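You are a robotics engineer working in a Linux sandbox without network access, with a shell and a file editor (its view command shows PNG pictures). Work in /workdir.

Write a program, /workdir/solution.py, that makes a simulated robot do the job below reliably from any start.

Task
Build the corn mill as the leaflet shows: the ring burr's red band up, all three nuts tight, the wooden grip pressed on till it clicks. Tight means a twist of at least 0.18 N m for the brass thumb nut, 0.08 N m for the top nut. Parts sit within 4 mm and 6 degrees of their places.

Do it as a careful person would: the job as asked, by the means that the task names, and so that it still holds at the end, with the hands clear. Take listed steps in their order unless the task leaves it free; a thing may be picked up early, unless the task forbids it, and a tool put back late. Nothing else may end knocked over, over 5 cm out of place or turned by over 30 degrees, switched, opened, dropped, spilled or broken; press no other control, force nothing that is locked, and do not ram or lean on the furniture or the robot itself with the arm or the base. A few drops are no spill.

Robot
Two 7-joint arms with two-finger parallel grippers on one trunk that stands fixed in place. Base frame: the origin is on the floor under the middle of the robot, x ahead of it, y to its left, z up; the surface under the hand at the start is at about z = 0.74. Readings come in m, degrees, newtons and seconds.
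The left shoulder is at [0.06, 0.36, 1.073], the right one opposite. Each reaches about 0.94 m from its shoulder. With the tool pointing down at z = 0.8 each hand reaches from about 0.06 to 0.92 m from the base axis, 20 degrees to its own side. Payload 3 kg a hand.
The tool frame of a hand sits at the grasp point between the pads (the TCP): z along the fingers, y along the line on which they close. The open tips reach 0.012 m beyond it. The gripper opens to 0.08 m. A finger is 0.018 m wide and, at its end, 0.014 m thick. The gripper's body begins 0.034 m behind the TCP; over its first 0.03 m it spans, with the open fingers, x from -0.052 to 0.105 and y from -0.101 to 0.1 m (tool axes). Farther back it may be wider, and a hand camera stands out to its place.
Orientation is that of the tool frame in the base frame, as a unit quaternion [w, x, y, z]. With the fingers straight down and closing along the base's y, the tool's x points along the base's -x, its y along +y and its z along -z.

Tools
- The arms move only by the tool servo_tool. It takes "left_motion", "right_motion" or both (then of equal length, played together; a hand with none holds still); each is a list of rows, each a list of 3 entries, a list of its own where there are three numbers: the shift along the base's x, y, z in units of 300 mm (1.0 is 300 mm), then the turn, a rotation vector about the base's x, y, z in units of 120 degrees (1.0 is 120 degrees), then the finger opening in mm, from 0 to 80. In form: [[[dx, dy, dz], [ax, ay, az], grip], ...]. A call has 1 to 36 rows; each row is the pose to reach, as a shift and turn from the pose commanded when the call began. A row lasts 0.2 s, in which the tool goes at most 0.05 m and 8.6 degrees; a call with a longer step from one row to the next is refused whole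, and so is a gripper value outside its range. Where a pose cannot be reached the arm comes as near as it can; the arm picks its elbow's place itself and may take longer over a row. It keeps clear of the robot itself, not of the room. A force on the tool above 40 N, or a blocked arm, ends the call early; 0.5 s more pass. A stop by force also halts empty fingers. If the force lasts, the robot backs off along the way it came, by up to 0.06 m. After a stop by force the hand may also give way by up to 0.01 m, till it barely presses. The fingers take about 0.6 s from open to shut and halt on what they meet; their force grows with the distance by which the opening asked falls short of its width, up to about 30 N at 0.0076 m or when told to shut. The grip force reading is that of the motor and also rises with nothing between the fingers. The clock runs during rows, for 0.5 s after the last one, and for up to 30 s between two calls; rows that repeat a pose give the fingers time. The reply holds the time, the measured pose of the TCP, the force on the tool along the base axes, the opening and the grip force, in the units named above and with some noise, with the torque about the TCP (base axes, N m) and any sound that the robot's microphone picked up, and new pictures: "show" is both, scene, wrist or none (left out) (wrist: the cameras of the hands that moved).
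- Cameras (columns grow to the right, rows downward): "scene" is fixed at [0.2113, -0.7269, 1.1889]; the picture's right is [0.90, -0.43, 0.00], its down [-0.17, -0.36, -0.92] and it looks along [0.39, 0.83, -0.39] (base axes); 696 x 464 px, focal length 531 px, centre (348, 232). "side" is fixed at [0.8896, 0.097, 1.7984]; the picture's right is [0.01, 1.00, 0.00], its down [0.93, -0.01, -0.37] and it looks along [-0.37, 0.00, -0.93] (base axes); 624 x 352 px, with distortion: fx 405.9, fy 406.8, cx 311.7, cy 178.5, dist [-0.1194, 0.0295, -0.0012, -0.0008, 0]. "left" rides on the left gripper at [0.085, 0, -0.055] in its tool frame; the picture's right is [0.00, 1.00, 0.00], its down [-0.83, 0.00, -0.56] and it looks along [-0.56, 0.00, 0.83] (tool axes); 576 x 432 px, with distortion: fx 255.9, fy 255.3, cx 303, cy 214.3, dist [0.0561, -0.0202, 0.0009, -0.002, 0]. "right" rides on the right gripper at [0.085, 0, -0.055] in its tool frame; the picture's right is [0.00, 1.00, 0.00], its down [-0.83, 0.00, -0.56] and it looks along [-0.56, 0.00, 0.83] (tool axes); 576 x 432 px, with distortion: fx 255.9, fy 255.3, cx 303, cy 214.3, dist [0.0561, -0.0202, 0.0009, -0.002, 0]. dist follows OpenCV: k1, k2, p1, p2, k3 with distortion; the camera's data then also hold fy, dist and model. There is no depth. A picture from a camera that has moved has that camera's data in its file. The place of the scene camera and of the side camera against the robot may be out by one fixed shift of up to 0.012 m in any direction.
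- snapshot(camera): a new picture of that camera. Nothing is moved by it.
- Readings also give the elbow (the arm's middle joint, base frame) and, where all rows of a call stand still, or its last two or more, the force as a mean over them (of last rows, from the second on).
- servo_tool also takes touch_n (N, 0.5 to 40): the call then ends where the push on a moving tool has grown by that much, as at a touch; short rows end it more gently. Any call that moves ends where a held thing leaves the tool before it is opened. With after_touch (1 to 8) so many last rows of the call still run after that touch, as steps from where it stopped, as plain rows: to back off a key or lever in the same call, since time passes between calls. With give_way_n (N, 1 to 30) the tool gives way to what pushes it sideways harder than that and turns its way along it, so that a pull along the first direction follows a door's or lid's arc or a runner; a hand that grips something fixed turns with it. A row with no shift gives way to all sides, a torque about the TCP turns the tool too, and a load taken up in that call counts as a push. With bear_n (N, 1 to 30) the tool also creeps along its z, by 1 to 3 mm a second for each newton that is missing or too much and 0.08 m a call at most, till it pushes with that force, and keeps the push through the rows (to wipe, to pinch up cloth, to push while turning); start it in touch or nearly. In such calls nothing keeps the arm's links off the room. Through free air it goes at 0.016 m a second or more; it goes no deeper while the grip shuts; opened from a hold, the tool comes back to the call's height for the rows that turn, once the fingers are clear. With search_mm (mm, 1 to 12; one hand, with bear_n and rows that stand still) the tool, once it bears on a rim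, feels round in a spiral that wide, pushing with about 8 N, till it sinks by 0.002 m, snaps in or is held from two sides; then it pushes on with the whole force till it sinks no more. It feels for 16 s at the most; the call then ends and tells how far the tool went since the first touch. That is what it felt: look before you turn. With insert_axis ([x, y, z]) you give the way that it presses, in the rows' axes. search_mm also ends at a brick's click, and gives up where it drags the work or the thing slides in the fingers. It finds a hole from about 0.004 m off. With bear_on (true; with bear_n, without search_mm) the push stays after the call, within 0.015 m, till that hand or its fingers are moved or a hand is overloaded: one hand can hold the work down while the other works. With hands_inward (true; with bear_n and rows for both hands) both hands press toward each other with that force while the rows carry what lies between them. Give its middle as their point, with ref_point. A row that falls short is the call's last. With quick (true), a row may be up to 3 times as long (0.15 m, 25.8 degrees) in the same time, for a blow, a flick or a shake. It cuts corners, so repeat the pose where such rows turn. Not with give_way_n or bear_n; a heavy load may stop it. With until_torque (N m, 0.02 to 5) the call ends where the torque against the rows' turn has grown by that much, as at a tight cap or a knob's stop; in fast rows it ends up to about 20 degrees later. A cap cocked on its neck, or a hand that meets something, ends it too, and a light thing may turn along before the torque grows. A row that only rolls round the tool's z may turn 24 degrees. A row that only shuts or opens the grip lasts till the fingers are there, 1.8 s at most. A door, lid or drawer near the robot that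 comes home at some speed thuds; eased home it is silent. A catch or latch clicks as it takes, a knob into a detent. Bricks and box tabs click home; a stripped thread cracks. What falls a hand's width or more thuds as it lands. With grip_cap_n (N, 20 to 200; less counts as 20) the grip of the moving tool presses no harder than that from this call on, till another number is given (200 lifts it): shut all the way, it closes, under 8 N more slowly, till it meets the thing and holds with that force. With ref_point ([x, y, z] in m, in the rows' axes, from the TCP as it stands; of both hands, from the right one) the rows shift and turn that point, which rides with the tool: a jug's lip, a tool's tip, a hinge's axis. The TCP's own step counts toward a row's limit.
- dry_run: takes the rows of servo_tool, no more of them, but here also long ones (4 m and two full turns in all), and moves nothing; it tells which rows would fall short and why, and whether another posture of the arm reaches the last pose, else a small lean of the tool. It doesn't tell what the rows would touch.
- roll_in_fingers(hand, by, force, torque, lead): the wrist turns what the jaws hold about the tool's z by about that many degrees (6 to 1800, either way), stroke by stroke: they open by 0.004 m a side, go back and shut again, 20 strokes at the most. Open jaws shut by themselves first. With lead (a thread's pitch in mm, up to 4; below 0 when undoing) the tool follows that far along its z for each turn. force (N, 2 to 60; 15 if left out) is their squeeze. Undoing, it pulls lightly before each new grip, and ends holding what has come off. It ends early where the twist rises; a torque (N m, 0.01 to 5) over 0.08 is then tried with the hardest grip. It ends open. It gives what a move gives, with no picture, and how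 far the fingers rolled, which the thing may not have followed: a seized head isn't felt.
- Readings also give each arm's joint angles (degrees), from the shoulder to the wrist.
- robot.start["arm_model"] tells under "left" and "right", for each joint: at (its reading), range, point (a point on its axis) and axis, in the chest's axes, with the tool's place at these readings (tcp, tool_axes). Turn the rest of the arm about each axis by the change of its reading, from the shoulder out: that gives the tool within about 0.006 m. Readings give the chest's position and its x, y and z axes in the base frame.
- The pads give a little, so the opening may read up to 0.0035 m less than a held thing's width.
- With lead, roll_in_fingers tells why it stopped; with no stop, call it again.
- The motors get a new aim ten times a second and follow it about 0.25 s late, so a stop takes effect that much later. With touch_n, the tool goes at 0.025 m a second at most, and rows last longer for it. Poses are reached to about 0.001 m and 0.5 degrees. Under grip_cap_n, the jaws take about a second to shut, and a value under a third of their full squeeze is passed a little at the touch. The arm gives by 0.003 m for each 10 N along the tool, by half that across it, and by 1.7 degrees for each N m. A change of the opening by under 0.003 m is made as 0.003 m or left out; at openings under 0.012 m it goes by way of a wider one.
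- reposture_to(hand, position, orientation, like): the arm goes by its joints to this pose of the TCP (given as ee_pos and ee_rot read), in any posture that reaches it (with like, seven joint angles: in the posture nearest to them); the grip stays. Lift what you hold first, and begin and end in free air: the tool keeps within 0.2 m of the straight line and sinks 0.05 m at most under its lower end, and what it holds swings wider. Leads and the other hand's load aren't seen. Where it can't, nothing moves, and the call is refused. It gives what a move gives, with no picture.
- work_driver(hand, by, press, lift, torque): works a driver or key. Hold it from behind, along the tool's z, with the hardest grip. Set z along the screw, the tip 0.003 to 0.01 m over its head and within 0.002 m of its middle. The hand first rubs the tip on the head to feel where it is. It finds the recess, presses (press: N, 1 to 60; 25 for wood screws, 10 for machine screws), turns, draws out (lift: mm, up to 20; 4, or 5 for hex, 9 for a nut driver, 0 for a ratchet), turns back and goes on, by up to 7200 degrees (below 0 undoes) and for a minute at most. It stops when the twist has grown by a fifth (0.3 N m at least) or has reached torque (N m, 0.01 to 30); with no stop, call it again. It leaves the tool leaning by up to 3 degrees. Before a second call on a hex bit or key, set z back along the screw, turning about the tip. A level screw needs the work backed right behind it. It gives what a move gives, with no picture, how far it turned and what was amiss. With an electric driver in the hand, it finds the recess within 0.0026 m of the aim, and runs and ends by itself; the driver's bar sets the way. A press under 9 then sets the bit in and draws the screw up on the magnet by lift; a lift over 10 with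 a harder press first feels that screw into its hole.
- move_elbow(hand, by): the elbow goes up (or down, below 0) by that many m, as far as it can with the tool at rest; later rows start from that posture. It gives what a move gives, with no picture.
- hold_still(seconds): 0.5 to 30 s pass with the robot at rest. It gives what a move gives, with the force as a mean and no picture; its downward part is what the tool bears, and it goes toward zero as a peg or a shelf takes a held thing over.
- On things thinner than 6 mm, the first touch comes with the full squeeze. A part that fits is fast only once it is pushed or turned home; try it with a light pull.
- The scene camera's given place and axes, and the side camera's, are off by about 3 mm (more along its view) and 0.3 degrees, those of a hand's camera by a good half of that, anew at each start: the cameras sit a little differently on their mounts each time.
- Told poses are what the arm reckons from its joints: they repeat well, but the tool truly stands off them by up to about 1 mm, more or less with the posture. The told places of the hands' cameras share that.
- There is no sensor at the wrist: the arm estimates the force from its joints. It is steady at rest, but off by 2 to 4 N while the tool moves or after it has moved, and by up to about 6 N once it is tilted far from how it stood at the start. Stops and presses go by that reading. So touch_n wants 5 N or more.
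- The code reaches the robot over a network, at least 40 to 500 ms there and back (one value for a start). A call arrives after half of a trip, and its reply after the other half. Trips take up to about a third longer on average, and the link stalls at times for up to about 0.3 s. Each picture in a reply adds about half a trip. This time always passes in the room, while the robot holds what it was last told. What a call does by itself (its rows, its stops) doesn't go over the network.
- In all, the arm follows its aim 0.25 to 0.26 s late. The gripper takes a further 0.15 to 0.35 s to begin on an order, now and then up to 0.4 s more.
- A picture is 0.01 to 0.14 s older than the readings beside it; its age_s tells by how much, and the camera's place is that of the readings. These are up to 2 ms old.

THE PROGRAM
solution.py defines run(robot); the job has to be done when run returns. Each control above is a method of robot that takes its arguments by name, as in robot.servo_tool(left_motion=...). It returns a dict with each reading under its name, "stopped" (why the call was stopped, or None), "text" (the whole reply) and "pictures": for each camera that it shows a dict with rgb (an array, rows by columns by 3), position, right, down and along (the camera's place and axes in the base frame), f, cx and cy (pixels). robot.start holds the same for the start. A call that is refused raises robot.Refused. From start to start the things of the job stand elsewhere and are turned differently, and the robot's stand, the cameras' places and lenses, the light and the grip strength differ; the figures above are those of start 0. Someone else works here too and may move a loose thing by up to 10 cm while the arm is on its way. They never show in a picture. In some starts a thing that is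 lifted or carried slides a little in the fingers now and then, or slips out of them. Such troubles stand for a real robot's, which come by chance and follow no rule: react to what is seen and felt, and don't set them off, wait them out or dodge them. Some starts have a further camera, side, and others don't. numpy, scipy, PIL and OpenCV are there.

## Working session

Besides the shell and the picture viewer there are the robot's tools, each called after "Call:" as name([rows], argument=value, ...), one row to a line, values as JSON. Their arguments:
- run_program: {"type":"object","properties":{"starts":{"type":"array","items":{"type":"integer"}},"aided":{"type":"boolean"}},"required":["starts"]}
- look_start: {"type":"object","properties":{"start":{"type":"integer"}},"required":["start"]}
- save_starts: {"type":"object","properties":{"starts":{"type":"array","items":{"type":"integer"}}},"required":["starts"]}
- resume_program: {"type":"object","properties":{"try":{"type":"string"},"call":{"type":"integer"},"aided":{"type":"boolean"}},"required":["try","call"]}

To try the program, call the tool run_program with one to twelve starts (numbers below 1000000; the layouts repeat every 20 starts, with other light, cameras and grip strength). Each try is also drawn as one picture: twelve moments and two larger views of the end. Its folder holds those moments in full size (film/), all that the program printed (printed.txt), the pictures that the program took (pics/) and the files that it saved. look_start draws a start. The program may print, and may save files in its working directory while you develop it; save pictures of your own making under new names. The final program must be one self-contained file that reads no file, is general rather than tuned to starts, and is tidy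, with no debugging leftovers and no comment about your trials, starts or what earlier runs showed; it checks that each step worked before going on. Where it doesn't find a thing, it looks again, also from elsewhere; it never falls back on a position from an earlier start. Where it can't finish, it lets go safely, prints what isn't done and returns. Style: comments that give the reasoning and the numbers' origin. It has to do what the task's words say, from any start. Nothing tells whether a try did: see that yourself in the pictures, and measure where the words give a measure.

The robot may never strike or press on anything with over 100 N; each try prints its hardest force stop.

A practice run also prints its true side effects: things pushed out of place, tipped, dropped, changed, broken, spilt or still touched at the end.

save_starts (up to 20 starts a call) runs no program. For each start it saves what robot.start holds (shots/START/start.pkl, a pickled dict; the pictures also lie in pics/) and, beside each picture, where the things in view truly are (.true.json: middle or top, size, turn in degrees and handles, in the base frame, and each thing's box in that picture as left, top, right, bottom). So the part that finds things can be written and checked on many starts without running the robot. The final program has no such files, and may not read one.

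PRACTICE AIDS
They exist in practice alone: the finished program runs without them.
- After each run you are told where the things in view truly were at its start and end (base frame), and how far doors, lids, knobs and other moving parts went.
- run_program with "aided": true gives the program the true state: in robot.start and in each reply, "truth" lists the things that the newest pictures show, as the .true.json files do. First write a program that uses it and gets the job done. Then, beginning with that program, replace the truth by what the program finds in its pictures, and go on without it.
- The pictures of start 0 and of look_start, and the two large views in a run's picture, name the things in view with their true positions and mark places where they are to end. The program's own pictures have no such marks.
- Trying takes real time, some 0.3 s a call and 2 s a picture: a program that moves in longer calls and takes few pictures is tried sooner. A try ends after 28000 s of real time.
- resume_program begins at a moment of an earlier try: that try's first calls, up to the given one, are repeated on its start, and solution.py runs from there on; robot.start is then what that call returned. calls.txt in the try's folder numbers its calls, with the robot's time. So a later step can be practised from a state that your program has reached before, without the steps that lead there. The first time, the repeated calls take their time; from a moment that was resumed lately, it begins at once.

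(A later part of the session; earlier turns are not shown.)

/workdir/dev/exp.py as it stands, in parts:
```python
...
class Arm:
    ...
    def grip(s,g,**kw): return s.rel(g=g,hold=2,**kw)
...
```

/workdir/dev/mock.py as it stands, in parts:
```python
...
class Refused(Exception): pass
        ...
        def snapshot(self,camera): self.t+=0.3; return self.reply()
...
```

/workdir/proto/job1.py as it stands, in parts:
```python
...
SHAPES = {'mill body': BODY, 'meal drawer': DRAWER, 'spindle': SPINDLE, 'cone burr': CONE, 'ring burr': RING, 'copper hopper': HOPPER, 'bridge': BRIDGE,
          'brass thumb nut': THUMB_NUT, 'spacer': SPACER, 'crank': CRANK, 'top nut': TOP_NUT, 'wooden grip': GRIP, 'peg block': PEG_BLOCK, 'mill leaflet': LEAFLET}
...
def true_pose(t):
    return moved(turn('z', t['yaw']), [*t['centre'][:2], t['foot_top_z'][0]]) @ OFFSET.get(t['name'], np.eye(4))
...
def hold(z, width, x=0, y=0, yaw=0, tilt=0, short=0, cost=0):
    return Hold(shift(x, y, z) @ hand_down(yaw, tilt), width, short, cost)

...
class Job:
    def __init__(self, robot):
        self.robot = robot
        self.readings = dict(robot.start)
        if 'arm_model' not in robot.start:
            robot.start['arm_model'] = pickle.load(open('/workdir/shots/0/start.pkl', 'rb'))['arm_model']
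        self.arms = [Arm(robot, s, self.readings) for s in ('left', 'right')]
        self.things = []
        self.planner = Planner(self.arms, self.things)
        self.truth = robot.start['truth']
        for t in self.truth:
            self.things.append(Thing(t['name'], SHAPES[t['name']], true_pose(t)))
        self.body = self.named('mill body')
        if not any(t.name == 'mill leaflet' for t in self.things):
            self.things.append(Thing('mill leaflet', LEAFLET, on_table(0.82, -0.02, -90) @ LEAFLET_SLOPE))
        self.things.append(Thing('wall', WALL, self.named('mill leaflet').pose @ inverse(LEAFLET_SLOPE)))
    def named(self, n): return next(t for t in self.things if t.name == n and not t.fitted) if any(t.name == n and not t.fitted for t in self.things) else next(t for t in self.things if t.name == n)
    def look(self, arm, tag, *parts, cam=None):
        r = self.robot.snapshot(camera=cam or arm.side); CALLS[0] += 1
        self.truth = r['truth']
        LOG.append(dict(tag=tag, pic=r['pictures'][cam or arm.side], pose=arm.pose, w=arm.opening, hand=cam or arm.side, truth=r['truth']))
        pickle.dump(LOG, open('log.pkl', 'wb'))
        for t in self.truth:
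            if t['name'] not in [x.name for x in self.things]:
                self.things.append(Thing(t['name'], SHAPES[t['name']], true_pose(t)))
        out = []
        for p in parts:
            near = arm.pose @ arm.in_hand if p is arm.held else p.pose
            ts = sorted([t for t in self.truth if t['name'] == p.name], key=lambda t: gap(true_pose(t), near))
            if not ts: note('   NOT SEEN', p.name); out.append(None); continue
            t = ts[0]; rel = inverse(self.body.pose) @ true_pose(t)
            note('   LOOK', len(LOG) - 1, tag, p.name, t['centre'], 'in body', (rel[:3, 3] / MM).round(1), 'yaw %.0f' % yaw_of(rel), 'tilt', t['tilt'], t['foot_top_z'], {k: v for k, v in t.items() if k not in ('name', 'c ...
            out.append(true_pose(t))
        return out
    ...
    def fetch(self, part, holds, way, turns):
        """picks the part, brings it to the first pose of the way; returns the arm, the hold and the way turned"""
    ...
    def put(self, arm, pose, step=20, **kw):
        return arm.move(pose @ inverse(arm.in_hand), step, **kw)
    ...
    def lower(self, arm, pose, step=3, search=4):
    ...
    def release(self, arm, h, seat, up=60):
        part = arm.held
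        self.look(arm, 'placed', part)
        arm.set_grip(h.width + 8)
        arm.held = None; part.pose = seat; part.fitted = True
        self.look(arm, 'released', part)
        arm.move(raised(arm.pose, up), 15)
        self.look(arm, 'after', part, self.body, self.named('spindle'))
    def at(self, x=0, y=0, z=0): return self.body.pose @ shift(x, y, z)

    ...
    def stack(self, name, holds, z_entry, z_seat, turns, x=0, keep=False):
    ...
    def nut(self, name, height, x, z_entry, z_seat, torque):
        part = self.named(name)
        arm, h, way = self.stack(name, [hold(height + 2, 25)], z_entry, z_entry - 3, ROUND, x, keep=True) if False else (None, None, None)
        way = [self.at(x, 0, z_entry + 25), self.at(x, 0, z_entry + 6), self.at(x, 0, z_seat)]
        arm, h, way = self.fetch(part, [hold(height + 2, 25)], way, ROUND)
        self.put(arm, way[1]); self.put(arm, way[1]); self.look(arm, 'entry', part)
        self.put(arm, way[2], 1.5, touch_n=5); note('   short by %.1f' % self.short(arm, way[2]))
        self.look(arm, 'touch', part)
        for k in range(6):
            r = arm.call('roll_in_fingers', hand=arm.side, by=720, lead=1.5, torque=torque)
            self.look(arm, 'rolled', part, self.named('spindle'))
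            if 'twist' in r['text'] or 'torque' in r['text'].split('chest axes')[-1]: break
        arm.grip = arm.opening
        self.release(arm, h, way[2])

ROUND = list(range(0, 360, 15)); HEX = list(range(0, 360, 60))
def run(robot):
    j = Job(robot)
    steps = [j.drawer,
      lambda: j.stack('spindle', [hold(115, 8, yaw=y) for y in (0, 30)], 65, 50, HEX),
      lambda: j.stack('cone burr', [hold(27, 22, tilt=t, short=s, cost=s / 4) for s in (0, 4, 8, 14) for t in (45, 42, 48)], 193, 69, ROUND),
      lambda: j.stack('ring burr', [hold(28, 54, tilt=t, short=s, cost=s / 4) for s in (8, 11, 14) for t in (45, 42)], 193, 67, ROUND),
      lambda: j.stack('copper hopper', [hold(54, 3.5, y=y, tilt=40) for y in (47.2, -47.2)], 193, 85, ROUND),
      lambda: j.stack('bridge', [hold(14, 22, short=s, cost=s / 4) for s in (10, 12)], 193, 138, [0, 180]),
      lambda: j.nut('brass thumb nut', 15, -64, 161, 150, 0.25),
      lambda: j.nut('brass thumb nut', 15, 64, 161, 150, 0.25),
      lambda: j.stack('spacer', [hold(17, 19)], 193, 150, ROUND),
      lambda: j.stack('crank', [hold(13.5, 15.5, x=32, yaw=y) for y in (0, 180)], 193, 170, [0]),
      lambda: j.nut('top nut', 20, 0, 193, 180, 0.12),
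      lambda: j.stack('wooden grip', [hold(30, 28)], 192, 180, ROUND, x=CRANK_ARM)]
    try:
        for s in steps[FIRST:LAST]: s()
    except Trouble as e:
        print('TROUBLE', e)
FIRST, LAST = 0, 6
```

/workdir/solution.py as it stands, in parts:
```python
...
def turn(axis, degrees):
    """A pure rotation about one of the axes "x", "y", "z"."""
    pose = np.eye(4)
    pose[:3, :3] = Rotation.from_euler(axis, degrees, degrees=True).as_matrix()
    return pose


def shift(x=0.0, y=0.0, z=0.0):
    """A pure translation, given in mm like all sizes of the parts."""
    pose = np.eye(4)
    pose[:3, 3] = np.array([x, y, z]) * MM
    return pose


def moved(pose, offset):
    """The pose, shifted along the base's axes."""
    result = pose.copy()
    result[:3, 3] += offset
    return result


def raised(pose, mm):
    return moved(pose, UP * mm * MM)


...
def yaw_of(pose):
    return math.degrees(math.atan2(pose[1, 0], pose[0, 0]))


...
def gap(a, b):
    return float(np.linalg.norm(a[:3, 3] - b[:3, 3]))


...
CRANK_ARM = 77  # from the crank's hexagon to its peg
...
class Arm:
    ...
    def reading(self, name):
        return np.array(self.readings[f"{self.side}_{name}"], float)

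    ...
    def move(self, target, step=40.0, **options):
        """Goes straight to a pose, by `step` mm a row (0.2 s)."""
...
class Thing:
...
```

```bash
cd /workdir; cat > dev/short.py <<'E'
import sys,re
for l in open(sys.argv[1]):
    l=l.rstrip().replace('np.float64','').replace('array','')
    l=re.sub(r'\[\s+','[',l); l=re.sub(r'\s+\]',']',l); l=re.sub(r'  +',' ',l)
    l=l.replace("stopped in row","STOP").replace("the force on the tool changed by as much as was asked; the commanded pose now lies on the row's line, as far along as the tool got","touch")
    if '-q' in sys.argv: l=re.sub(r' q \[.*?\]','',l); l=re.sub(r' T \[.*?\]','',l)
    print(l)
E
python3 dev/short.py runs/008_start0/notes.txt -q | head -150
```

```text
===== meal drawer call 0
PLAN meal drawer 1.1s ((5.7), 'left', 0, 0, ([75., 23., -52., 153., 80., 8., -35.]), 0, ([8., 20., 2., 132., 29., 30., -112.]))
route 1 hops 0.1s
#1 repos right t 3.8 (4.0) p [0.2996 -0.6997 1.15] F [1. -0.3 -1.5] w 80.1 0.0
#2 servo left t 5.3 (1.4) p [0.576 0.2936 1.0409] F [1.4 -0.1 -1.3] w 68.9 0.0
route 1 hops 0.3s
#3 repos left t 8.2 (2.7) p [0.4651 0.3292 0.8216] F [-1.6 -0.4 0.6] w 68.9 0.0
 LOOK 0 hover meal drawer [0.473, 0.332, 0.758] in body [134.4 -216.3 0.] yaw 114 tilt 0 [0.74, 0.776]
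#5 servo left t 9.5 (1.2) p [0.4659 0.3297 0.7907] F [-0.4 -0.7 -1.2] w 68.9 0.0
 LOOK 1 near meal drawer [0.473, 0.332, 0.758] in body [134.4 -216.3 0.] yaw 114 tilt 0 [0.74, 0.776]
#7 servo left {'touch_n': 8} t 11.6 (2.0) p [0.4653 0.3292 0.7616] F [-0.5 -1.3 1.2] w 68.9 0.2
#8 servo left t 12.5 (1.2) p [0.4657 0.3301 0.7616] F [0.5 -0.2 0.3] w 68.9 0.0
#9 servo left t 14.4 (2.7) p [0.4657 0.33 0.7616] F [0.8 -0.1 0.] w 55.6 30.2
 LOOK 2 gripped meal drawer [0.473, 0.332, 0.758] in body [134.4 -216.3 0.] yaw 114 tilt 0 [0.74, 0.776]
#11 servo left t 16.1 (3.0) p [0.4651 0.3294 0.8129] F [1.1 1.3 -0.9] w 55.6 29.7
 LOOK 3 lifted meal drawer [0.472, 0.332, 0.809] in body [135.1 -215.7 50.] yaw 115 tilt 1 [0.79, 0.828]
route 2 hops 0.4s
#13 repos left t 20.0 (7.8) p [0.569 0.2518 1.0622] F [0.3 -0.5 -1.9] w 55.6 30.0
#14 repos left t 21.6 (3.0) p [0.5696 0.251 0.832] F [2.3 -0.4 -0.6] w 55.6 30.3
#15 servo left t 22.4 (1.1) p [0.5697 0.2523 0.8316] F [1.7 0.7 -2.3] w 55.6 29.7
 LOOK 4 over meal drawer [0.569, 0.245, 0.828] in body [0.2 -186.2 69.] yaw 1 tilt 0 [0.809, 0.846]
#17 servo left t 23.9 (2.7) p [0.5664 0.2288 0.7832] F [0.3 0.8 -1.2] w 55.6 30.2
 LOOK 5 front meal drawer [0.566, 0.221, 0.779] in body [0.7 -162.1 21.] yaw 1 tilt 1 [0.761, 0.798]
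#19 servo left {'touch_n': 6} t 25.2 (1.9) p [0.5672 0.2293 0.7772] F [0.6 -1.2 -1.6] w 55.6 30.2
 LOOK 6 front meal drawer [0.567, 0.222, 0.774] in body [-0.7 -163.2 15.] yaw -0 tilt 0 [0.755, 0.792]
#21 servo left {'touch_n': 6} t 29.3 (7.0) p [0.5619 0.182 0.7775] F [0.5 -0.7 0.4] w 55.6 30.2
 LOOK 7 in meal drawer [0.561, 0.175, 0.774] in body [0.3 -115.8 15.] yaw -0 tilt 1 [0.755, 0.792]
#23 servo left {'touch_n': 6} t 31.3 (3.3) p [0.5618 0.1822 0.7761] F [-0.3 0.1 0.8] w 55.6 30.1 ["STOP 3 (left hand): touch"]
 LOOK 8 in meal drawer [0.561, 0.175, 0.772] in body [0.3 -115.8 14.] yaw -0 tilt 0 [0.754, 0.791]
#25 servo left t 33.0 (1.5) p [0.5618 0.1822 0.7761] F [0.2 -0.1 0.6] w 65.8 0.1
#26 servo left t 34.2 (1.0) p [0.562 0.1821 0.8101] F [1.2 0.4 0.3] w 65.8 0.0
 LOOK 9 released meal drawer [0.561, 0.175, 0.772] in body [0.3 -115.8 14.] yaw -0 tilt 0 [0.754, 0.79]
#28 servo left t 35.7 (1.1) p [0.5685 0.2384 0.8101] F [0.2 -0.5 1.] w 29.6 0.1
#29 servo left t 36.8 (0.8) p [0.5685 0.2384 0.8098] F [-0.1 -0.6 -0.7] w 29.6 0.1
#30 servo left {'touch_n': 8} t 38.7 (2.0) p [0.5672 0.239 0.778] F [-0.3 -0.5 1.7] w 29.6 0.1
#31 servo left {'touch_n': 8} t 41.8 (3.4) p [0.5625 0.1822 0.7777] F [0.8 1.4 0.5] w 29.6 0.1
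 LOOK 10 pushing meal drawer [0.556, 0.125, 0.772] in body [0.1 -65.5 14.] yaw -0 tilt 0 [0.754, 0.79]
#33 servo left {'touch_n': 6} t 44.7 (3.8) p [0.5615 0.174 0.7776] F [-0.1 2. -0.7] w 29.6 0.1 ["STOP 9 (left hand): touch"]
 LOOK 11 pushed meal drawer [0.555, 0.117, 0.772] in body [0.2 -57.5 14.] yaw -0 tilt 0 [0.754, 0.79]
#35 servo left t 46.0 (0.9) p [0.5624 0.1869 0.7783] F [-0.9 -0.3 0.] w 29.6 0.0
#36 servo left t 47.4 (1.3) p [0.5636 0.197 0.8498] F [0.5 0.5 -0.2] w 29.6 0.1
 LOOK 12 after meal drawer [0.555, 0.117, 0.772] in body [0.2 -57.5 14.] yaw -0 tilt 0 [0.754, 0.79]
 LOOK 12 after mill body [0.555, 0.115, 0.82] in body [0. 0. 0.] yaw -0 tilt 0 [0.74, 0.901]
===== spindle call 37
PLAN spindle 0.4s ((0.1), 'left', 0, 0, ([12., 17., -7., 120., 3., 43., -83.]), 60, ([33., 11., -5., 124., 1., 45., -98.]))
#38 servo left t 49.5 (1.4) p [0.5636 0.197 0.8499] F [0.2 0.6 0.4] w 21.6 0.0
route 2 hops 0.2s
#39 repos left t 50.9 (1.0) p [0.6059 0.2451 0.9333] F [0. -0.1 -0.7] w 21.6 0.1
#40 repos left t 52.0 (1.1) p [0.64 0.3093 0.9209] F [-1.2 -0.2 -2.3] w 21.6 0.0
 LOOK 13 hover spindle [0.64, 0.309, 0.818] in body [-64.3 -224.3 6.] yaw 100 tilt 0 [0.746, 0.889]
#42 servo left t 53.3 (0.9) p [0.6402 0.3089 0.8893] F [1.1 -0.7 -0.3] w 21.6 0.1
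 LOOK 14 near spindle [0.64, 0.309, 0.818] in body [-64.3 -224.3 6.] yaw 100 tilt 0 [0.746, 0.889]
#44 servo left {'touch_n': 8} t 55.4 (1.5) p [0.6401 0.3092 0.8608] F [0.1 -1.2 1.5] w 21.6 0.0
#45 servo left t 56.2 (0.7) p [0.6401 0.3091 0.8609] F [-0.6 -0.3 1.3] w 21.6 0.1
#46 servo left t 57.5 (1.5) p [0.6401 0.3091 0.8608] F [-0.5 -0.4 1.2] w 7.8 29.8
 LOOK 15 gripped spindle [0.64, 0.309, 0.818] in body [-64.3 -224.3 6.] yaw 100 tilt 0 [0.746, 0.889]
#48 servo left t 59.2 (2.3) p [0.6393 0.3088 0.911] F [-0.8 -1.1 -0.8] w 7.8 29.7
 LOOK 16 lifted spindle [0.639, 0.308, 0.868] in body [-63.4 -223.2 56.] yaw 100 tilt 0 [0.796, 0.939]
route 2 hops 0.1s
#50 repos left t 60.7 (2.4) p [0.6069 0.195 0.9791] F [-0.6 -0.1 -0.6] w 7.8 30.4
#51 repos left t 62.6 (2.8) p [0.5525 0.0936 0.9446] F [0.9 -1.5 -0.4] w 7.8 30.6
#52 servo left t 63.5 (1.1) p [0.5531 0.0922 0.9456] F [0.3 0.2 -1.1] w 7.8 30.2
 LOOK 17 over spindle [0.553, 0.093, 0.902] in body [-0.3 -0.4 90.] yaw 60 tilt 0 [0.83, 0.973]
#54 servo left t 65.3 (2.8) p [0.5517 0.0924 0.9254] F [1.9 0.1 -1.3] w 7.8 30.0
#55 servo left t 66.2 (1.4) p [0.5527 0.0917 0.9262] F [-0.1 0.9 -0.3] w 7.8 29.6
 LOOK 18 entry spindle [0.553, 0.092, 0.883] in body [-0.4 0.6 71.] yaw 60 tilt 0 [0.811, 0.955]
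#57 servo left {'touch_n': 6} t 68.8 (3.8) p [0.5529 0.0928 0.9046] F [-2.1 1.4 2.1] w 7.8 30.7
 short by 1.1
 LOOK 19 placed spindle [0.553, 0.093, 0.862] in body [-0.3 -0.4 50.] yaw 60 tilt 0 [0.79, 0.933]
#59 servo left t 70.4 (1.8) p [0.5527 0.0929 0.9038] F [0.5 0.5 0.] w 15.6 0.1
 LOOK 20 released spindle [0.552, 0.092, 0.862] in body [0.6 0.7 50.] yaw 60 tilt 0 [0.79, 0.933]
#61 servo left t 72.1 (1.3) p [0.5531 0.0931 0.9544] F [2. 1.3 -1.] w 15.6 0.1
 LOOK 21 after spindle [0.552, 0.092, 0.862] in body [0.6 0.7 50.] yaw 60 tilt 0 [0.79, 0.933]
 LOOK 21 after mill body [0.555, 0.115, 0.82] in body [0. 0. 0.] yaw -0 tilt 0 [0.74, 0.901]
 LOOK 21 after spindle [0.552, 0.092, 0.862] in body [0.6 0.7 50.] yaw 60 tilt 0 [0.79, 0.933]
===== cone burr call 62
PLAN cone burr 5.6s ((9.6), 'left', 7, 180, ([-23., 43., 31., 107., 35., 40., 63.]), 90, ([49., 21., -11., 105., -31., 81., -45.]))
#63 servo left t 79.4 (5.9) p [0.5532 0.093 0.9542] F [2. 1.7 -0.8] w 35.6 0.1
route 2 hops 0.3s
#64 repos left t 82.7 (3.2) p [0.617 0.1451 1.0393] F [-0.4 -0.4 -1.] w 35.6 0.1
#65 repos left t 85.3 (2.0) p [0.6869 0.2212 0.827] F [-0.6 0.6 0.5] w 35.6 0.1
 LOOK 22 hover cone burr [0.687, 0.221, 0.754] in body [-120.2 -141.7 0.] yaw 96 tilt 0 [0.74, 0.769]
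#67 servo left t 86.6 (1.1) p [0.6875 0.2202 0.7959] F [-0.7 -1.5 0.] w 35.6 0.0
 LOOK 23 near cone burr [0.687, 0.221, 0.754] in body [-120.2 -141.7 0.] yaw 96 tilt 0 [0.74, 0.769]
#69 servo left {'touch_n': 8} t 88.8 (1.6) p [0.6865 0.2213 0.7663] F [1.4 -0.8 0.1] w 35.6 0.1
#70 servo left t 89.8 (1.1) p [0.6871 0.2208 0.767] F [0.8 0.2 -1.] w 35.6 0.1
#71 servo left t 91.2 (1.6) p [0.6874 0.2203 0.7688] F [0.2 -0.1 4.8] w 22.1 29.8
 LOOK 24 gripped cone burr [0.687, 0.222, 0.755] in body [-120.1 -142.7 0.] yaw 96 tilt 0 [0.74, 0.769]
#73 servo left t 93.0 (2.2) p [0.6864 0.2215 0.8143] F [1.5 0.6 -3.1] w 22.1 29.9
 LOOK 25 lifted cone burr [0.687, 0.223, 0.8] in body [-120. -143.7 46.] yaw 96 tilt 0 [0.786, 0.815]
route 2 hops 0.3s
#75 repos left t 96.1 (4.3) p [0.587 0.123 1.0759] F [0. -0.1 -2.8] w 22.1 30.2
#76 repos left t 98.2 (4.5) p [0.5529 0.0926 0.9857] F [-1.3 0.1 0.8] w 22.1 29.7
#77 servo left t 99.1 (1.8) p [0.5532 0.0925 0.9839] F [-1.4 1.6 -0.4] w 22.1 30.0
 LOOK 26 over cone burr [0.553, 0.091, 0.97] in body [-0.5 1.6 215.] yaw -90 tilt 0 [0.955, 0.984]
 LOOK 27 tip spindle [0.552, 0.092, 0.862] in body [0.6 0.7 50.] yaw 60 tilt 0 [0.79, 0.933]
#80 servo left t 100.5 (1.7) p [0.5517 0.0928 0.9662] F [-2. 0.1 1.8] w 22.1 29.9
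#81 servo left t 101.4 (1.4) p [0.5528 0.0925 0.9656] F [-0.8 0.9 0.] w 22.1 30.0
 LOOK 28 entry cone burr [0.553, 0.091, 0.951] in body [-0.5 1.6 197.] yaw -90 tilt 0 [0.937, 0.966]
#83 servo left {'touch_n': 6} t 103.8 (3.4) p [0.5527 0.0928 0.9467] F [-3. 1.3 0.6] w 22.1 30.5
 short by 0.7
 LOOK 29 entered cone burr [0.553, 0.091, 0.932] in body [-0.5 1.6 178.] yaw -90 tilt 1 [0.918, 0.947]
 LOOK 29 entered spindle [0.552, 0.092, 0.862] in body [0.6 0.7 50.] yaw 60 tilt 0 [0.79, 0.933]
#85 servo left t 105.2 (2.1) p [0.5526 0.0927 0.9442] F [-0.8 -1. 0.2] w 22.1 29.1
#86 servo left {'touch_n': 6} t 112.6 (13.5) p [0.5527 0.0927 0.8432] F [-1.6 1.6 -0.4] w 22.1 30.2
 short by -0.8
 LOOK 30 placed cone burr [0.552, 0.091, 0.829] in body [0.5 1.7 74.] yaw -91 tilt 1 [0.814, 0.844]
#88 servo left t 114.4 (2.6) p [0.5526 0.0927 0.8433] F [-1.5 1.4 0.7] w 29.9 0.1
 LOOK 31 released cone burr [0.552, 0.092, 0.823] in body [0.6 0.7 68.] yaw -91 tilt 2 [0.808, 0.839]
#90 servo left t 116.9 (2.1) p [0.5522 0.0924 0.9559] F [-1.2 0.4 0.5] w 29.9 0.0
 LOOK 32 after cone burr [0.552, 0.092, 0.823] in body [0.6 0.7 68.] yaw -91 tilt 2 [0.808, 0.839]
 LOOK 32 after mill body [0.555, 0.115, 0.82] in body [0. 0. 0.] yaw -0 tilt 0 [0.74, 0.901]
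 LOOK 32 after spindle [0.552, 0.092, 0.862] in body [0.6 0.7 50.] yaw 60 tilt 0 [0.79, 0.933]
===== ring burr call 91
PLAN ring burr 7.5s ((6.5), 'left', 0, 45, ([18., 51., -19., 83., -17., 81., -39.]), 90, ([50., 22., -11., 104., -32., 83., -45.]))
#92 servo left t 126.3 (5.8) p [0.5523 0.0924 0.9556] F [-1.4 0.8 0.7] w 68.1 0.0
route 2 hops 0.2s
#93 repos left t 128.0 (1.7) p [0.6374 0.244 0.9426] F [0.1 1.6 -1.] w 68.1 0.1
#94 repos left t 129.5 (1.7) p [0.6666 0.4184 0.8279] F [-0.4 -1.5 1.9] w 68.1 0.2
 LOOK 33 hover ring burr [0.667, 0.418, 0.754] in body [-79.7 -335.5 0.] yaw 93 tilt 0 [0.74, 0.768]
#96 servo left t 130.9 (1.3) p [0.6677 0.4177 0.796] F [-0.2 0.5 0.6] w 68.1 0.0
 LOOK 34 near ring burr [0.667, 0.418, 0.754] in body [-79.7 -335.5 0.] yaw 93 tilt 0 [0.74, 0.768]
#98 servo left {'touch_n': 8} t 133.0 (1.5) p [0.667 0.4178 0.7686] F [-0.3 -0.6 0.8] w 68.1 0.0
#99 servo left t 133.9 (1.2) p [0.6667 0.4179 0.7675] F [-0.4 0.9 0.5] w 68.1 0.0
#100 servo left t 135.8 (3.0) p [0.6666 0.4181 0.7677] F [-1.9 0.2 0.4] w 53.8 30.3
 LOOK 35 gripped ring burr [0.667, 0.418, 0.754] in body [-79.7 -335.5 0.] yaw 93 tilt 0 [0.74, 0.768]
#102 servo left t 137.6 (3.0) p [0.667 0.4176 0.818] F [-0.6 0.7 -1.8] w 53.8 29.9
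 LOOK 36 lifted ring burr [0.667, 0.418, 0.805] in body [-79.7 -335.5 50.] yaw 93 tilt 0 [0.79, 0.819]
route 2 hops 0.3s
#104 repos left t 139.6 (3.5) p [0.6386 0.2405 1.0153] F [-0.1 0.5 -0.6] w 53.6 29.4
#105 repos left t 141.7 (3.4) p [0.5529 0.0937 0.9858] F [-1. 1.1 -0.4] w 53.3 29.0
#106 servo left t 143.3 (3.0) p [0.5522 0.092 0.986] F [-1. 0.9 -0.6] w 53.3 28.8
 LOOK 37 over ring burr [0.552, 0.092, 0.969] in body [0.6 0.7 214.] yaw 40 tilt 0 [0.954, 0.983]
 LOOK 38 tip spindle [0.552, 0.092, 0.862] in body [0.6 0.7 50.] yaw 60 tilt 0 [0.79, 0.933]
#109 servo left t 144.8 (1.8) p [0.5525 0.0919 0.9675] F [-1.2 1.7 0.4] w 53.3 29.1
#110 servo left t 145.6 (1.6) p [0.5528 0.0931 0.9665] F [-1.7 0.4 -1.4] w 53.3 29.4
 LOOK 39 entry ring burr [0.553, 0.093, 0.95] in body [-0.3 -0.4 195.] yaw 40 tilt 0 [0.935, 0.964]
#112 servo left {'touch_n': 6} t 147.9 (3.4) p [0.5525 0.092 0.9466] F [-0.4 1.9 0.1] w 53.3 29.3
 short by -0.4
 LOOK 40 entered ring burr [0.553, 0.092, 0.93] in body [-0.4 0.6 175.] yaw 40 tilt 0 [0.915, 0.944]
 LOOK 40 entered spindle [0.552, 0.092, 0.862] in body [0.6 0.7 50.] yaw 60 tilt 0 [0.79, 0.933]
#114 servo left t 149.1 (1.6) p [0.5531 0.0934 0.9454] F [-0.1 -0.8 -0.2] w 53.3 29.3
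#115 servo left {'touch_n': 6} t 156.7 (12.7) p [0.5519 0.0921 0.8433] F [-0.8 1.8 0.] w 53.3 29.1
 short by 0.3
 LOOK 41 placed ring burr [0.552, 0.092, 0.826] in body [0.6 0.7 72.] yaw 40 tilt 0 [0.812, 0.84]
#117 servo left t 158.3 (1.7) p [0.5517 0.0919 0.8433] F [-0.5 1.2 1.4] w 62.4 0.1
 LOOK 42 released ring burr [0.552, 0.092, 0.821] in body [0.6 0.7 67.] yaw 39 tilt 0 [0.807, 0.835]
#119 servo left t 160.9 (1.6) p [0.5517 0.092 0.9547] F [-1.2 -0.2 1.1] w 62.4 0.1
 LOOK 43 after ring burr [0.552, 0.092, 0.821] in body [0.6 0.7 67.] yaw 39 tilt 0 [0.807, 0.835]
 LOOK 43 after mill body [0.555, 0.115, 0.82] in body [0. 0. 0.] yaw -0 tilt 0 [0.74, 0.901]Traceback (most recent call last):
  File "/workdir/dev/short.py", line 7, in <module>
    print(l)
    ~~~~~^^^
BrokenPipeError: [Errno 32] Broken pipe
```

View /workdir/runs/008_start0/film.png

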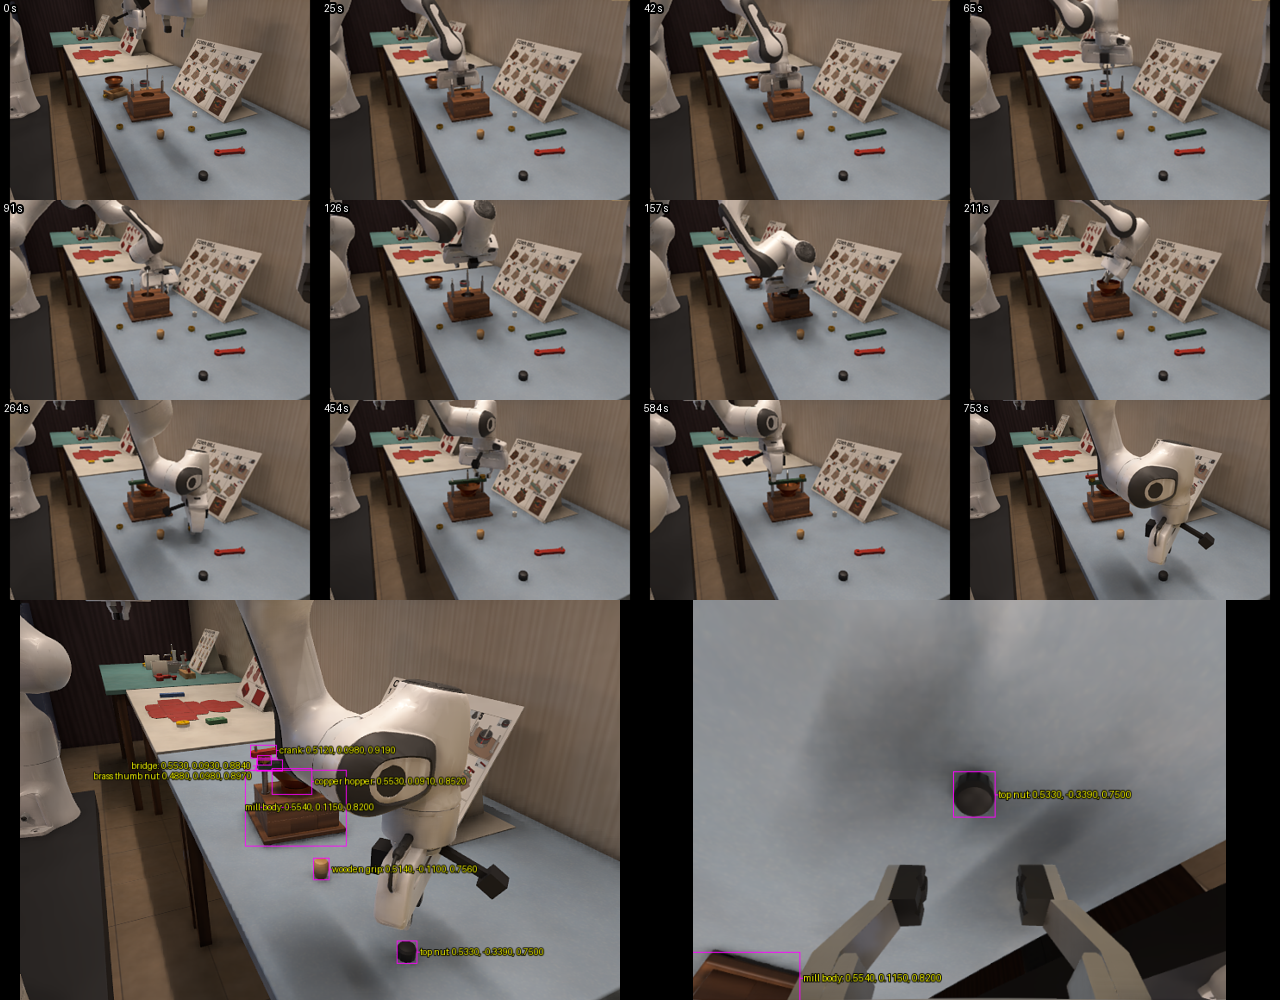

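```bash
cd /workdir; python3 dev/short.py runs/008_start0/notes.txt -q | tail -n +151 | grep -vE "^route|repos|LOOK [0-9]+ (hover|near|tip|gripped)|after (mill|spindle)|rolled spindle" | awk '!(/servo/ && !/touch|bear/)' | cut -c1-420; grep "#" runs/008_start0/notes.txt | awk '{for(i=1;i<=NF;i++) if($i ~ /^\([0-9.]+\)$/){gsub(/[()]/,"",$i); s[$2]+=$i}} END{for(k in s) print k,s[k]}'
```

```text
===== copper hopper call 120
PLAN copper hopper 2.2s ((4.0), 'left', 0, 180, ([4., 29., -16., 114., -15., 73., -26.]), 180, ([17., 28., 4., 87., 8., 104., 14.]))
#127 servo left {'touch_n': 8} t 171.7 (2.1) p [0.5249 0.5155 0.795] F [-1.8 0.4 0.] w 17.7 0.1
 LOOK 47 lifted copper hopper [0.504, 0.473, 0.816] in body [88.1 -373.2 50.] yaw -20 tilt 1 [0.79, 0.843]
 LOOK 48 over copper hopper [0.55, 0.093, 0.984] in body [2.7 -0.1 217.] yaw -3 tilt 1 [0.957, 1.011]
 LOOK 50 entry copper hopper [0.55, 0.093, 0.965] in body [2.7 -0.1 199.] yaw -4 tilt 1 [0.939, 0.991]
#141 servo left {'touch_n': 6} t 184.8 (3.8) p [0.5575 0.1398 0.973] F [-1.7 -0.3 -1.] w 3.6 29.9
 short by -0.2
 LOOK 51 entered copper hopper [0.55, 0.093, 0.945] in body [2.7 -0.1 179.] yaw -4 tilt 1 [0.919, 0.972]
 LOOK 51 entered spindle [0.552, 0.092, 0.862] in body [0.6 0.7 50.] yaw 60 tilt 0 [0.79, 0.933]
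#144 servo left {'touch_n': 6} t 193.4 (15.0) p [0.5578 0.1401 0.88] F [1.1 0.6 0.3] w 3.6 29.8 ["STOP 32 (left hand): touch"]
 short by 2.4
 LOOK 52 stuck copper hopper [0.55, 0.093, 0.854] in body [2.7 -0.1 86.] yaw -3 tilt 2 [0.826, 0.881]
#146 servo left {'bear_n': 9, 'search_mm': 4, 'insert_axis': [0, 0, -1]} t 211.0 (49.2) p [0.5618 0.1394 0.879] F [-2.7 9.5 11.6] w 3.9 29.8 ['the left tool went since the first touch: [0.0036, -0.0012, -0.0009]']
 after search short by 1.5
#147 servo left {'touch_n': 6} t 211.8 (2.9) p [0.5616 0.1394 0.879] F [-3.6 10.9 15.3] w 3.9 30.3
 short by 1.6
 LOOK 53 placed copper hopper [0.555, 0.092, 0.854] in body [-2.4 0.4 83.] yaw -1 tilt 5 [0.823, 0.885]
 LOOK 54 released copper hopper [0.553, 0.091, 0.852] in body [-0.5 1.6 87.] yaw -1 tilt 0 [0.827, 0.878]
 LOOK 55 after copper hopper [0.553, 0.091, 0.852] in body [-0.5 1.6 87.] yaw -1 tilt 0 [0.827, 0.878]
===== bridge call 152
PLAN bridge 0.6s ((6.0), 'right', 1, 180, ([15., 45., -1., 91., 1., 44., 21.]), 180, ([46., 26., -4., 97., 2., 57., 47.]))
#161 servo right {'touch_n': 8} t 231.6 (2.0) p [0.7346 -0.1963 0.7536] F [-1.3 -1. 0.1] w 35.9 0.0
 LOOK 59 lifted bridge [0.734, -0.195, 0.797] in body [-210.4 267.1 51.] yaw -3 tilt 0 [0.791, 0.803]
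 LOOK 60 over bridge [0.551, 0.094, 0.964] in body [1.8 -1.2 218.] yaw -1 tilt 0 [0.958, 0.97]
 LOOK 62 entry bridge [0.553, 0.093, 0.945] in body [-0.3 -0.4 199.] yaw -0 tilt 0 [0.939, 0.952]
#175 servo right {'touch_n': 6} t 246.0 (4.9) p [0.5524 0.0925 0.933] F [-0.4 -1.2 -2.9] w 21.8 29.4
 short by 0.0
 LOOK 63 entered bridge [0.552, 0.093, 0.925] in body [0.7 -0.3 179.] yaw -1 tilt 0 [0.919, 0.932]
 LOOK 63 entered spindle [0.552, 0.092, 0.862] in body [0.6 0.7 50.] yaw 60 tilt 0 [0.79, 0.933]
#178 servo right {'touch_n': 6} t 250.0 (5.8) p [0.5527 0.0925 0.9042] F [-1.1 -1. -2.3] w 21.8 30.5
 short by 0.2
 LOOK 64 placed bridge [0.552, 0.093, 0.896] in body [0.7 -0.3 150.] yaw -1 tilt 0 [0.89, 0.903]
 LOOK 65 released bridge [0.552, 0.093, 0.884] in body [0.7 -0.3 138.] yaw -1 tilt 0 [0.878, 0.89]
 LOOK 66 after bridge [0.552, 0.093, 0.884] in body [0.7 -0.3 138.] yaw -1 tilt 0 [0.878, 0.89]
===== brass thumb nut call 183
PLAN brass thumb nut 1.6s ((1.2), 'right', 0, 15, ([27., 35., -4., 109., 4., 36., 44.]), 180, ([41., 36., -3., 85., 2., 59., 44.]))
#190 servo right {'touch_n': 8} t 262.7 (2.0) p [0.6402 -0.1141 0.7577] F [0.6 -2.1 -0.7] w 38.7 0.0
 LOOK 70 lifted brass thumb nut [0.64, -0.114, 0.799] in body [-108.5 196.4 51.] yaw 148 tilt 0 [0.791, 0.806]
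 LOOK 71 over brass thumb nut [0.617, 0.086, 0.934] in body [-64.7 -0.1 186.] yaw 165 tilt 0 [0.926, 0.942]
 LOOK 72 entry brass thumb nut [0.617, 0.086, 0.915] in body [-64.7 -0.1 167.] yaw 165 tilt 0 [0.907, 0.923]
#203 servo right {'touch_n': 5} t 275.6 (5.4) p [0.6164 0.0859 0.9154] F [0.4 -1.9 -1.1] w 24.7 30.4 ["STOP 9 (right hand): touch"]
 short by 8.4
 LOOK 73 touch brass thumb nut [0.617, 0.086, 0.907] in body [-64.7 -0.1 159.] yaw 165 tilt 0 [0.899, 0.915]
#205 roll_ right {'by': 720, 'lead': 1.5, 'torque': 0.25} t 326.3 (64.0) p [0.616 0.0854 0.9125] F [0. -2. -1.5] w 38.7 0.1 ['fingers rolled: 720.0', 'strokes: 5']
 LOOK 74 rolled brass thumb nut [0.616, 0.086, 0.901] in body [-63.7 -0. 154.] yaw 165 tilt 0 [0.894, 0.909]
#207 roll_ right {'by': 720, 'lead': 1.5, 'torque': 0.25} t 377.7 (56.3) p [0.6157 0.0855 0.91] F [-1.2 -2.3 -2.] w 38.7 0.0 ['fingers rolled: 720.0', 'strokes: 5']
 LOOK 75 rolled brass thumb nut [0.616, 0.085, 0.899] in body [-63.8 1. 152.] yaw 165 tilt 0 [0.892, 0.907]
#209 roll_ right {'by': 720, 'lead': 1.5, 'torque': 0.25} t 428.4 (65.7) p [0.6162 0.0853 0.9076] F [-1. -0.5 -1.9] w 38.7 0.0 ['fingers rolled: 720.0', 'strokes: 5']
 LOOK 76 rolled brass thumb nut [0.616, 0.085, 0.897] in body [-63.8 1. 150.] yaw 164 tilt 0 [0.89, 0.905]
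#211 roll_ right {'by': 720, 'lead': 1.5, 'torque': 0.25} t 453.7 (59.2) p [0.6168 0.0854 0.907] F [-1. -1. -1.3] w 39.0 0.0 ['fingers rolled: 166.0', 'strokes: 3', 'stopped: the twist at the wrist rose to the torque asked for']
 LOOK 77 rolled brass thumb nut [0.616, 0.085, 0.897] in body [-63.8 1. 149.] yaw -20 tilt 0 [0.889, 0.905]
 LOOK 78 placed brass thumb nut [0.616, 0.085, 0.897] in body [-63.8 1. 149.] yaw -20 tilt 0 [0.889, 0.905]
 LOOK 79 released brass thumb nut [0.616, 0.085, 0.897] in body [-63.8 1. 149.] yaw -20 tilt 0 [0.889, 0.905]
 LOOK 80 after brass thumb nut [0.616, 0.085, 0.897] in body [-63.8 1. 149.] yaw -20 tilt 0 [0.889, 0.905]
===== brass thumb nut call 217
PLAN brass thumb nut 1.4s ((1.3), 'right', 0, 135, ([47., 20., 1., 136., -1., 24., 28.]), 180, ([52., 22., -5., 108., 3., 50., 51.]))
#224 servo right {'touch_n': 8} t 468.2 (2.1) p [0.4028 0.0146 0.7564] F [-0.3 -1.5 -0.1] w 39.0 0.2
 LOOK 84 lifted brass thumb nut [0.403, 0.015, 0.797] in body [140.7 92.8 50.] yaw 71 tilt 0 [0.79, 0.805]
 LOOK 85 over brass thumb nut [0.489, 0.099, 0.934] in body [64. 0.3 186.] yaw 45 tilt 0 [0.926, 0.941]
 LOOK 86 entry brass thumb nut [0.489, 0.1, 0.914] in body [64.1 -0.7 166.] yaw 45 tilt 0 [0.906, 0.921]
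#237 servo right {'touch_n': 5} t 481.2 (6.2) p [0.489 0.0991 0.9131] F [-0.9 -0.6 -0.9] w 24.7 30.3 ["STOP 10 (right hand): touch"]
 short by 6.1
 LOOK 87 touch brass thumb nut [0.489, 0.099, 0.903] in body [64. 0.3 156.] yaw 45 tilt 0 [0.896, 0.911]
#239 roll_ right {'by': 720, 'lead': 1.5, 'torque': 0.25} t 532.8 (106.5) p [0.4885 0.0989 0.9112] F [-0.3 0. -0.3] w 38.7 0.1 ['fingers rolled: 720.0', 'strokes: 5']
 LOOK 88 rolled brass thumb nut [0.489, 0.099, 0.901] in body [64. 0.3 154.] yaw 44 tilt 0 [0.894, 0.909]
#241 roll_ right {'by': 720, 'lead': 1.5, 'torque': 0.25} t 584.4 (110.0) p [0.4883 0.0988 0.9103] F [-2.6 -0.6 -2.4] w 38.7 0.1 ['fingers rolled: 720.0', 'strokes: 5']
 LOOK 89 rolled brass thumb nut [0.488, 0.099, 0.899] in body [65. 0.4 152.] yaw 44 tilt 0 [0.892, 0.907]
#243 roll_ right {'by': 720, 'lead': 1.5, 'torque': 0.25} t 647.0 (149.4) p [0.4882 0.0987 0.9089] F [-0.6 -1.3 -1.] w 38.5 0.1 ['fingers rolled: 622.0', 'strokes: 6', 'stopped: it turns too hard, or the strokes slip, at about 0.24 N m']
 LOOK 90 rolled brass thumb nut [0.488, 0.098, 0.897] in body [64.9 1.4 150.] yaw 79 tilt 0 [0.89, 0.905]
#245 roll_ right {'by': 720, 'lead': 1.5, 'torque': 0.25} t 660.1 (29.4) p [0.4882 0.0988 0.9088] F [-0.3 -1.6 -0.5] w 38.7 0.0 ['fingers rolled: 1.0', 'strokes: 2', 'stopped: the twist at the wrist rose to the torque asked for']
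 LOOK 91 rolled brass thumb nut [0.488, 0.099, 0.897] in body [65. 0.4 150.] yaw 67 tilt 0 [0.89, 0.905]
 LOOK 92 placed brass thumb nut [0.488, 0.099, 0.897] in body [65. 0.4 150.] yaw 67 tilt 0 [0.89, 0.905]
 LOOK 93 released brass thumb nut [0.488, 0.099, 0.897] in body [65. 0.4 150.] yaw 67 tilt 0 [0.89, 0.905]
 LOOK 94 after brass thumb nut [0.488, 0.099, 0.897] in body [65. 0.4 150.] yaw 67 tilt 0 [0.89, 0.905]
===== spacer call 251
PLAN spacer 2.2s ((2.4), 'right', 0, 180, ([27., 52., 0., 77., -0., 51., 30.]), 180, ([46., 26., -4., 97., 2., 57., 47.]))
#258 servo right {'touch_n': 8} t 674.8 (1.4) p [0.7163 -0.02 0.757] F [-1. -2.6 -0.5] w 32.8 0.0
 LOOK 98 lifted spacer [0.716, -0.02, 0.8] in body [-174.2 94.9 49.] yaw 4 tilt 1 [0.789, 0.81]
 LOOK 99 over spacer [0.553, 0.093, 0.968] in body [-0.3 -0.4 218.] yaw -0 tilt 1 [0.958, 0.978]
 LOOK 101 entry spacer [0.553, 0.093, 0.949] in body [-0.3 -0.4 199.] yaw -1 tilt 1 [0.939, 0.959]
#272 servo right {'touch_n': 6} t 688.2 (4.6) p [0.553 0.0927 0.9361] F [-1.3 -1.8 -1.9] w 18.2 29.9
 short by 0.1
 LOOK 102 entered spacer [0.553, 0.093, 0.929] in body [-0.3 -0.4 179.] yaw -1 tilt 1 [0.919, 0.939]
 LOOK 102 entered spindle [0.552, 0.093, 0.862] in body [0.7 -0.3 50.] yaw 61 tilt 0 [0.79, 0.933]
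#275 servo right {'touch_n': 6} t 692.3 (6.6) p [0.5526 0.0923 0.9068] F [-1.8 -2.8 3.5] w 18.2 30.4
 short by 1.3
 LOOK 103 placed spacer [0.553, 0.092, 0.9] in body [-0.4 0.6 150.] yaw -0 tilt 0 [0.89, 0.91]
 LOOK 104 released spacer [0.552, 0.092, 0.9] in body [0.6 0.7 150.] yaw -0 tilt 0 [0.89, 0.91]
 LOOK 105 after spacer [0.552, 0.092, 0.9] in body [0.6 0.7 150.] yaw -0 tilt 0 [0.89, 0.91]
===== crank call 280
PLAN crank 0.5s ((0.4), 'right', 0, 0, ([6., 34., 1., 112., -1., 34., 26.]), 0, ([44., 23., 0., 102., -0., 55., -129.]))
#287 servo right {'touch_n': 8} t 704.9 (2.2) p [0.6714 -0.2792 0.754] F [-1.1 -1.1 -0.4] w 30.4 0.0
 LOOK 109 lifted crank [0.678, -0.281, 0.798] in body [-126.5 350.6 45.] yaw 168 tilt 3 [0.785, 0.812]
 LOOK 110 over crank [0.514, 0.097, 0.966] in body [0.9 -0.3 213.] yaw -0 tilt 3 [0.953, 0.98]
 LOOK 112 entry crank [0.514, 0.097, 0.946] in body [0.9 -0.3 192.] yaw -0 tilt 3 [0.932, 0.96]
#301 servo right {'touch_n': 6} t 722.3 (7.7) p [0.5209 0.0958 0.9247] F [-0.7 -1.2 -0.4] w 15.3 30.0 ["STOP 10 (right hand): touch"]
 short by 2.7
 LOOK 113 stuck crank [0.514, 0.097, 0.919] in body [0.9 -0.3 166.] yaw -0 tilt 3 [0.906, 0.933]
#303 servo right {'bear_n': 9, 'search_mm': 4, 'insert_axis': [0, 0, -1]} t 739.9 (65.3) p [0.5187 0.0969 0.9239] F [4.3 -5.2 5.9] w 15.3 29.7 ['the right tool went since the first touch: [-0.0021, 0.0004, -0.0006]']
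 after search short by 1.9
#304 servo right {'touch_n': 6} t 740.8 (3.2) p [0.5188 0.0971 0.9239] F [3.3 -5.9 9.5] w 15.3 30.1
 short by 1.9
 LOOK 114 placed crank [0.512, 0.098, 0.918] in body [3. 0.2 164.] yaw -2 tilt 4 [0.904, 0.933]
 LOOK 115 released crank [0.512, 0.098, 0.919] in body [3. 0.2 164.] yaw -2 tilt 4 [0.904, 0.933]
 LOOK 116 after crank [0.512, 0.098, 0.919] in body [3. 0.2 164.] yaw -2 tilt 4 [0.904, 0.933]
===== top nut call 309
PLAN top nut 2.0s ((0.1), 'right', 0, 0, ([3., 16., -0., 142., 0., 22., -125.]), 0, ([42., 26., 1., 96., -0., 58., -131.]))
servo 471.8
roll_ 640.5
repos 120.8
```

```bash
cd /workdir; sed -n '300,313p' runs/008_start0/calls.txt | cut -c1-200
python3 - <<'E'
s=open('proto/job1.py').read()
s=s.replace("""        self.truth = robot.start['truth']
        for t in self.truth:
            self.things.append(Thing(t['name'], SHAPES[t['name']], true_pose(t)))
""","""        self.truth = robot.start.get('truth', [])
        if robot.start['t'] > 1:
            for c in ('scene', 'side'): self.truth = self.truth + robot.snapshot(camera=c)['truth']
        for t in self.truth:
            if t['name'] in SHAPES and not any(x.name == t['name'] and gap(x.pose, true_pose(t)) < 0.005 for x in self.things):
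                self.things.append(Thing(t['name'], SHAPES[t['name']], true_pose(t), t['foot_top_z'][0] > 0.75))
        for a in self.arms: a.grip = min(80, a.opening)
""")
s=s.replace("if t['name'] not in [x.name for x in self.things]:","if t['name'] in SHAPES and t['name'] not in [x.name for x in self.things]:")
s=s.replace("self.look(arm, 'rolled', part, self.named('spindle'))","self.look(arm, 'rolled', part, self.named('spindle'), self.named('crank'))")
s=s.replace("by=720, lead=1.5, torque=torque)","by=450, lead=1.0, torque=torque)").replace("for k in range(6):","for k in range(7):")
s=s.replace("""      lambda: j.stack('wooden grip', [hold(30, 28)], 192, 180, ROUND, x=CRANK_ARM)]""","""      j.grip]""")
s=s.replace("""ROUND = list""","""    def grip(self):
        part = self.named('wooden grip'); crank = self.named('crank')
        seen, = self.look(self.arms[1], 'crank', crank, cam='side')
        seat = moved(turn('z', yaw_of(seen)), self.at(0, 0, 180)[:3, 3]) @ shift(CRANK_ARM)
        way = [raised(seat, 40), raised(seat, 18), seat]
        crank.pose = moved(turn('z', yaw_of(seen)), self.at(0, 0, 170)[:3, 3])
        arm, h, way = self.fetch(part, [hold(28, 28)], way, ROUND)
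        self.put(arm, way[1]); self.put(arm, way[1]); self.look(arm, 'entry', part, crank)
        self.lower(arm, way[2], 1.5, search=0)
        self.look(arm, 'touch', part, crank)
        for k in range(6):
            arm.move(raised(arm.pose, -1.5), 0.5)
            self.look(arm, 'press', part, crank)
            if arm.reading('contact_force')[2] > 25 or 'click' in self.readings['text']: break
        self.release(arm, h, way[2])
ROUND = list""")
open('proto/job1.py','w').write(s)
E
cat src/[abcd]_*.py proto/job1.py | sed 's/^FIRST, LAST = 0, 6/FIRST, LAST = 10, 12/' > solution.py
```

```text
300 719.1 s snapshot
301 722.3 s servo_tool
302 722.4 s snapshot
303 739.9 s servo_tool
304 740.8 s servo_tool
305 740.9 s snapshot
306 742.9 s servo_tool
307 743.0 s snapshot
308 744.8 s servo_tool
309 744.9 s snapshot
310 748.5 s servo_tool
311 749.8 s reposture_to
312 752.6 s reposture_to
313 752.8 s snapshot
```

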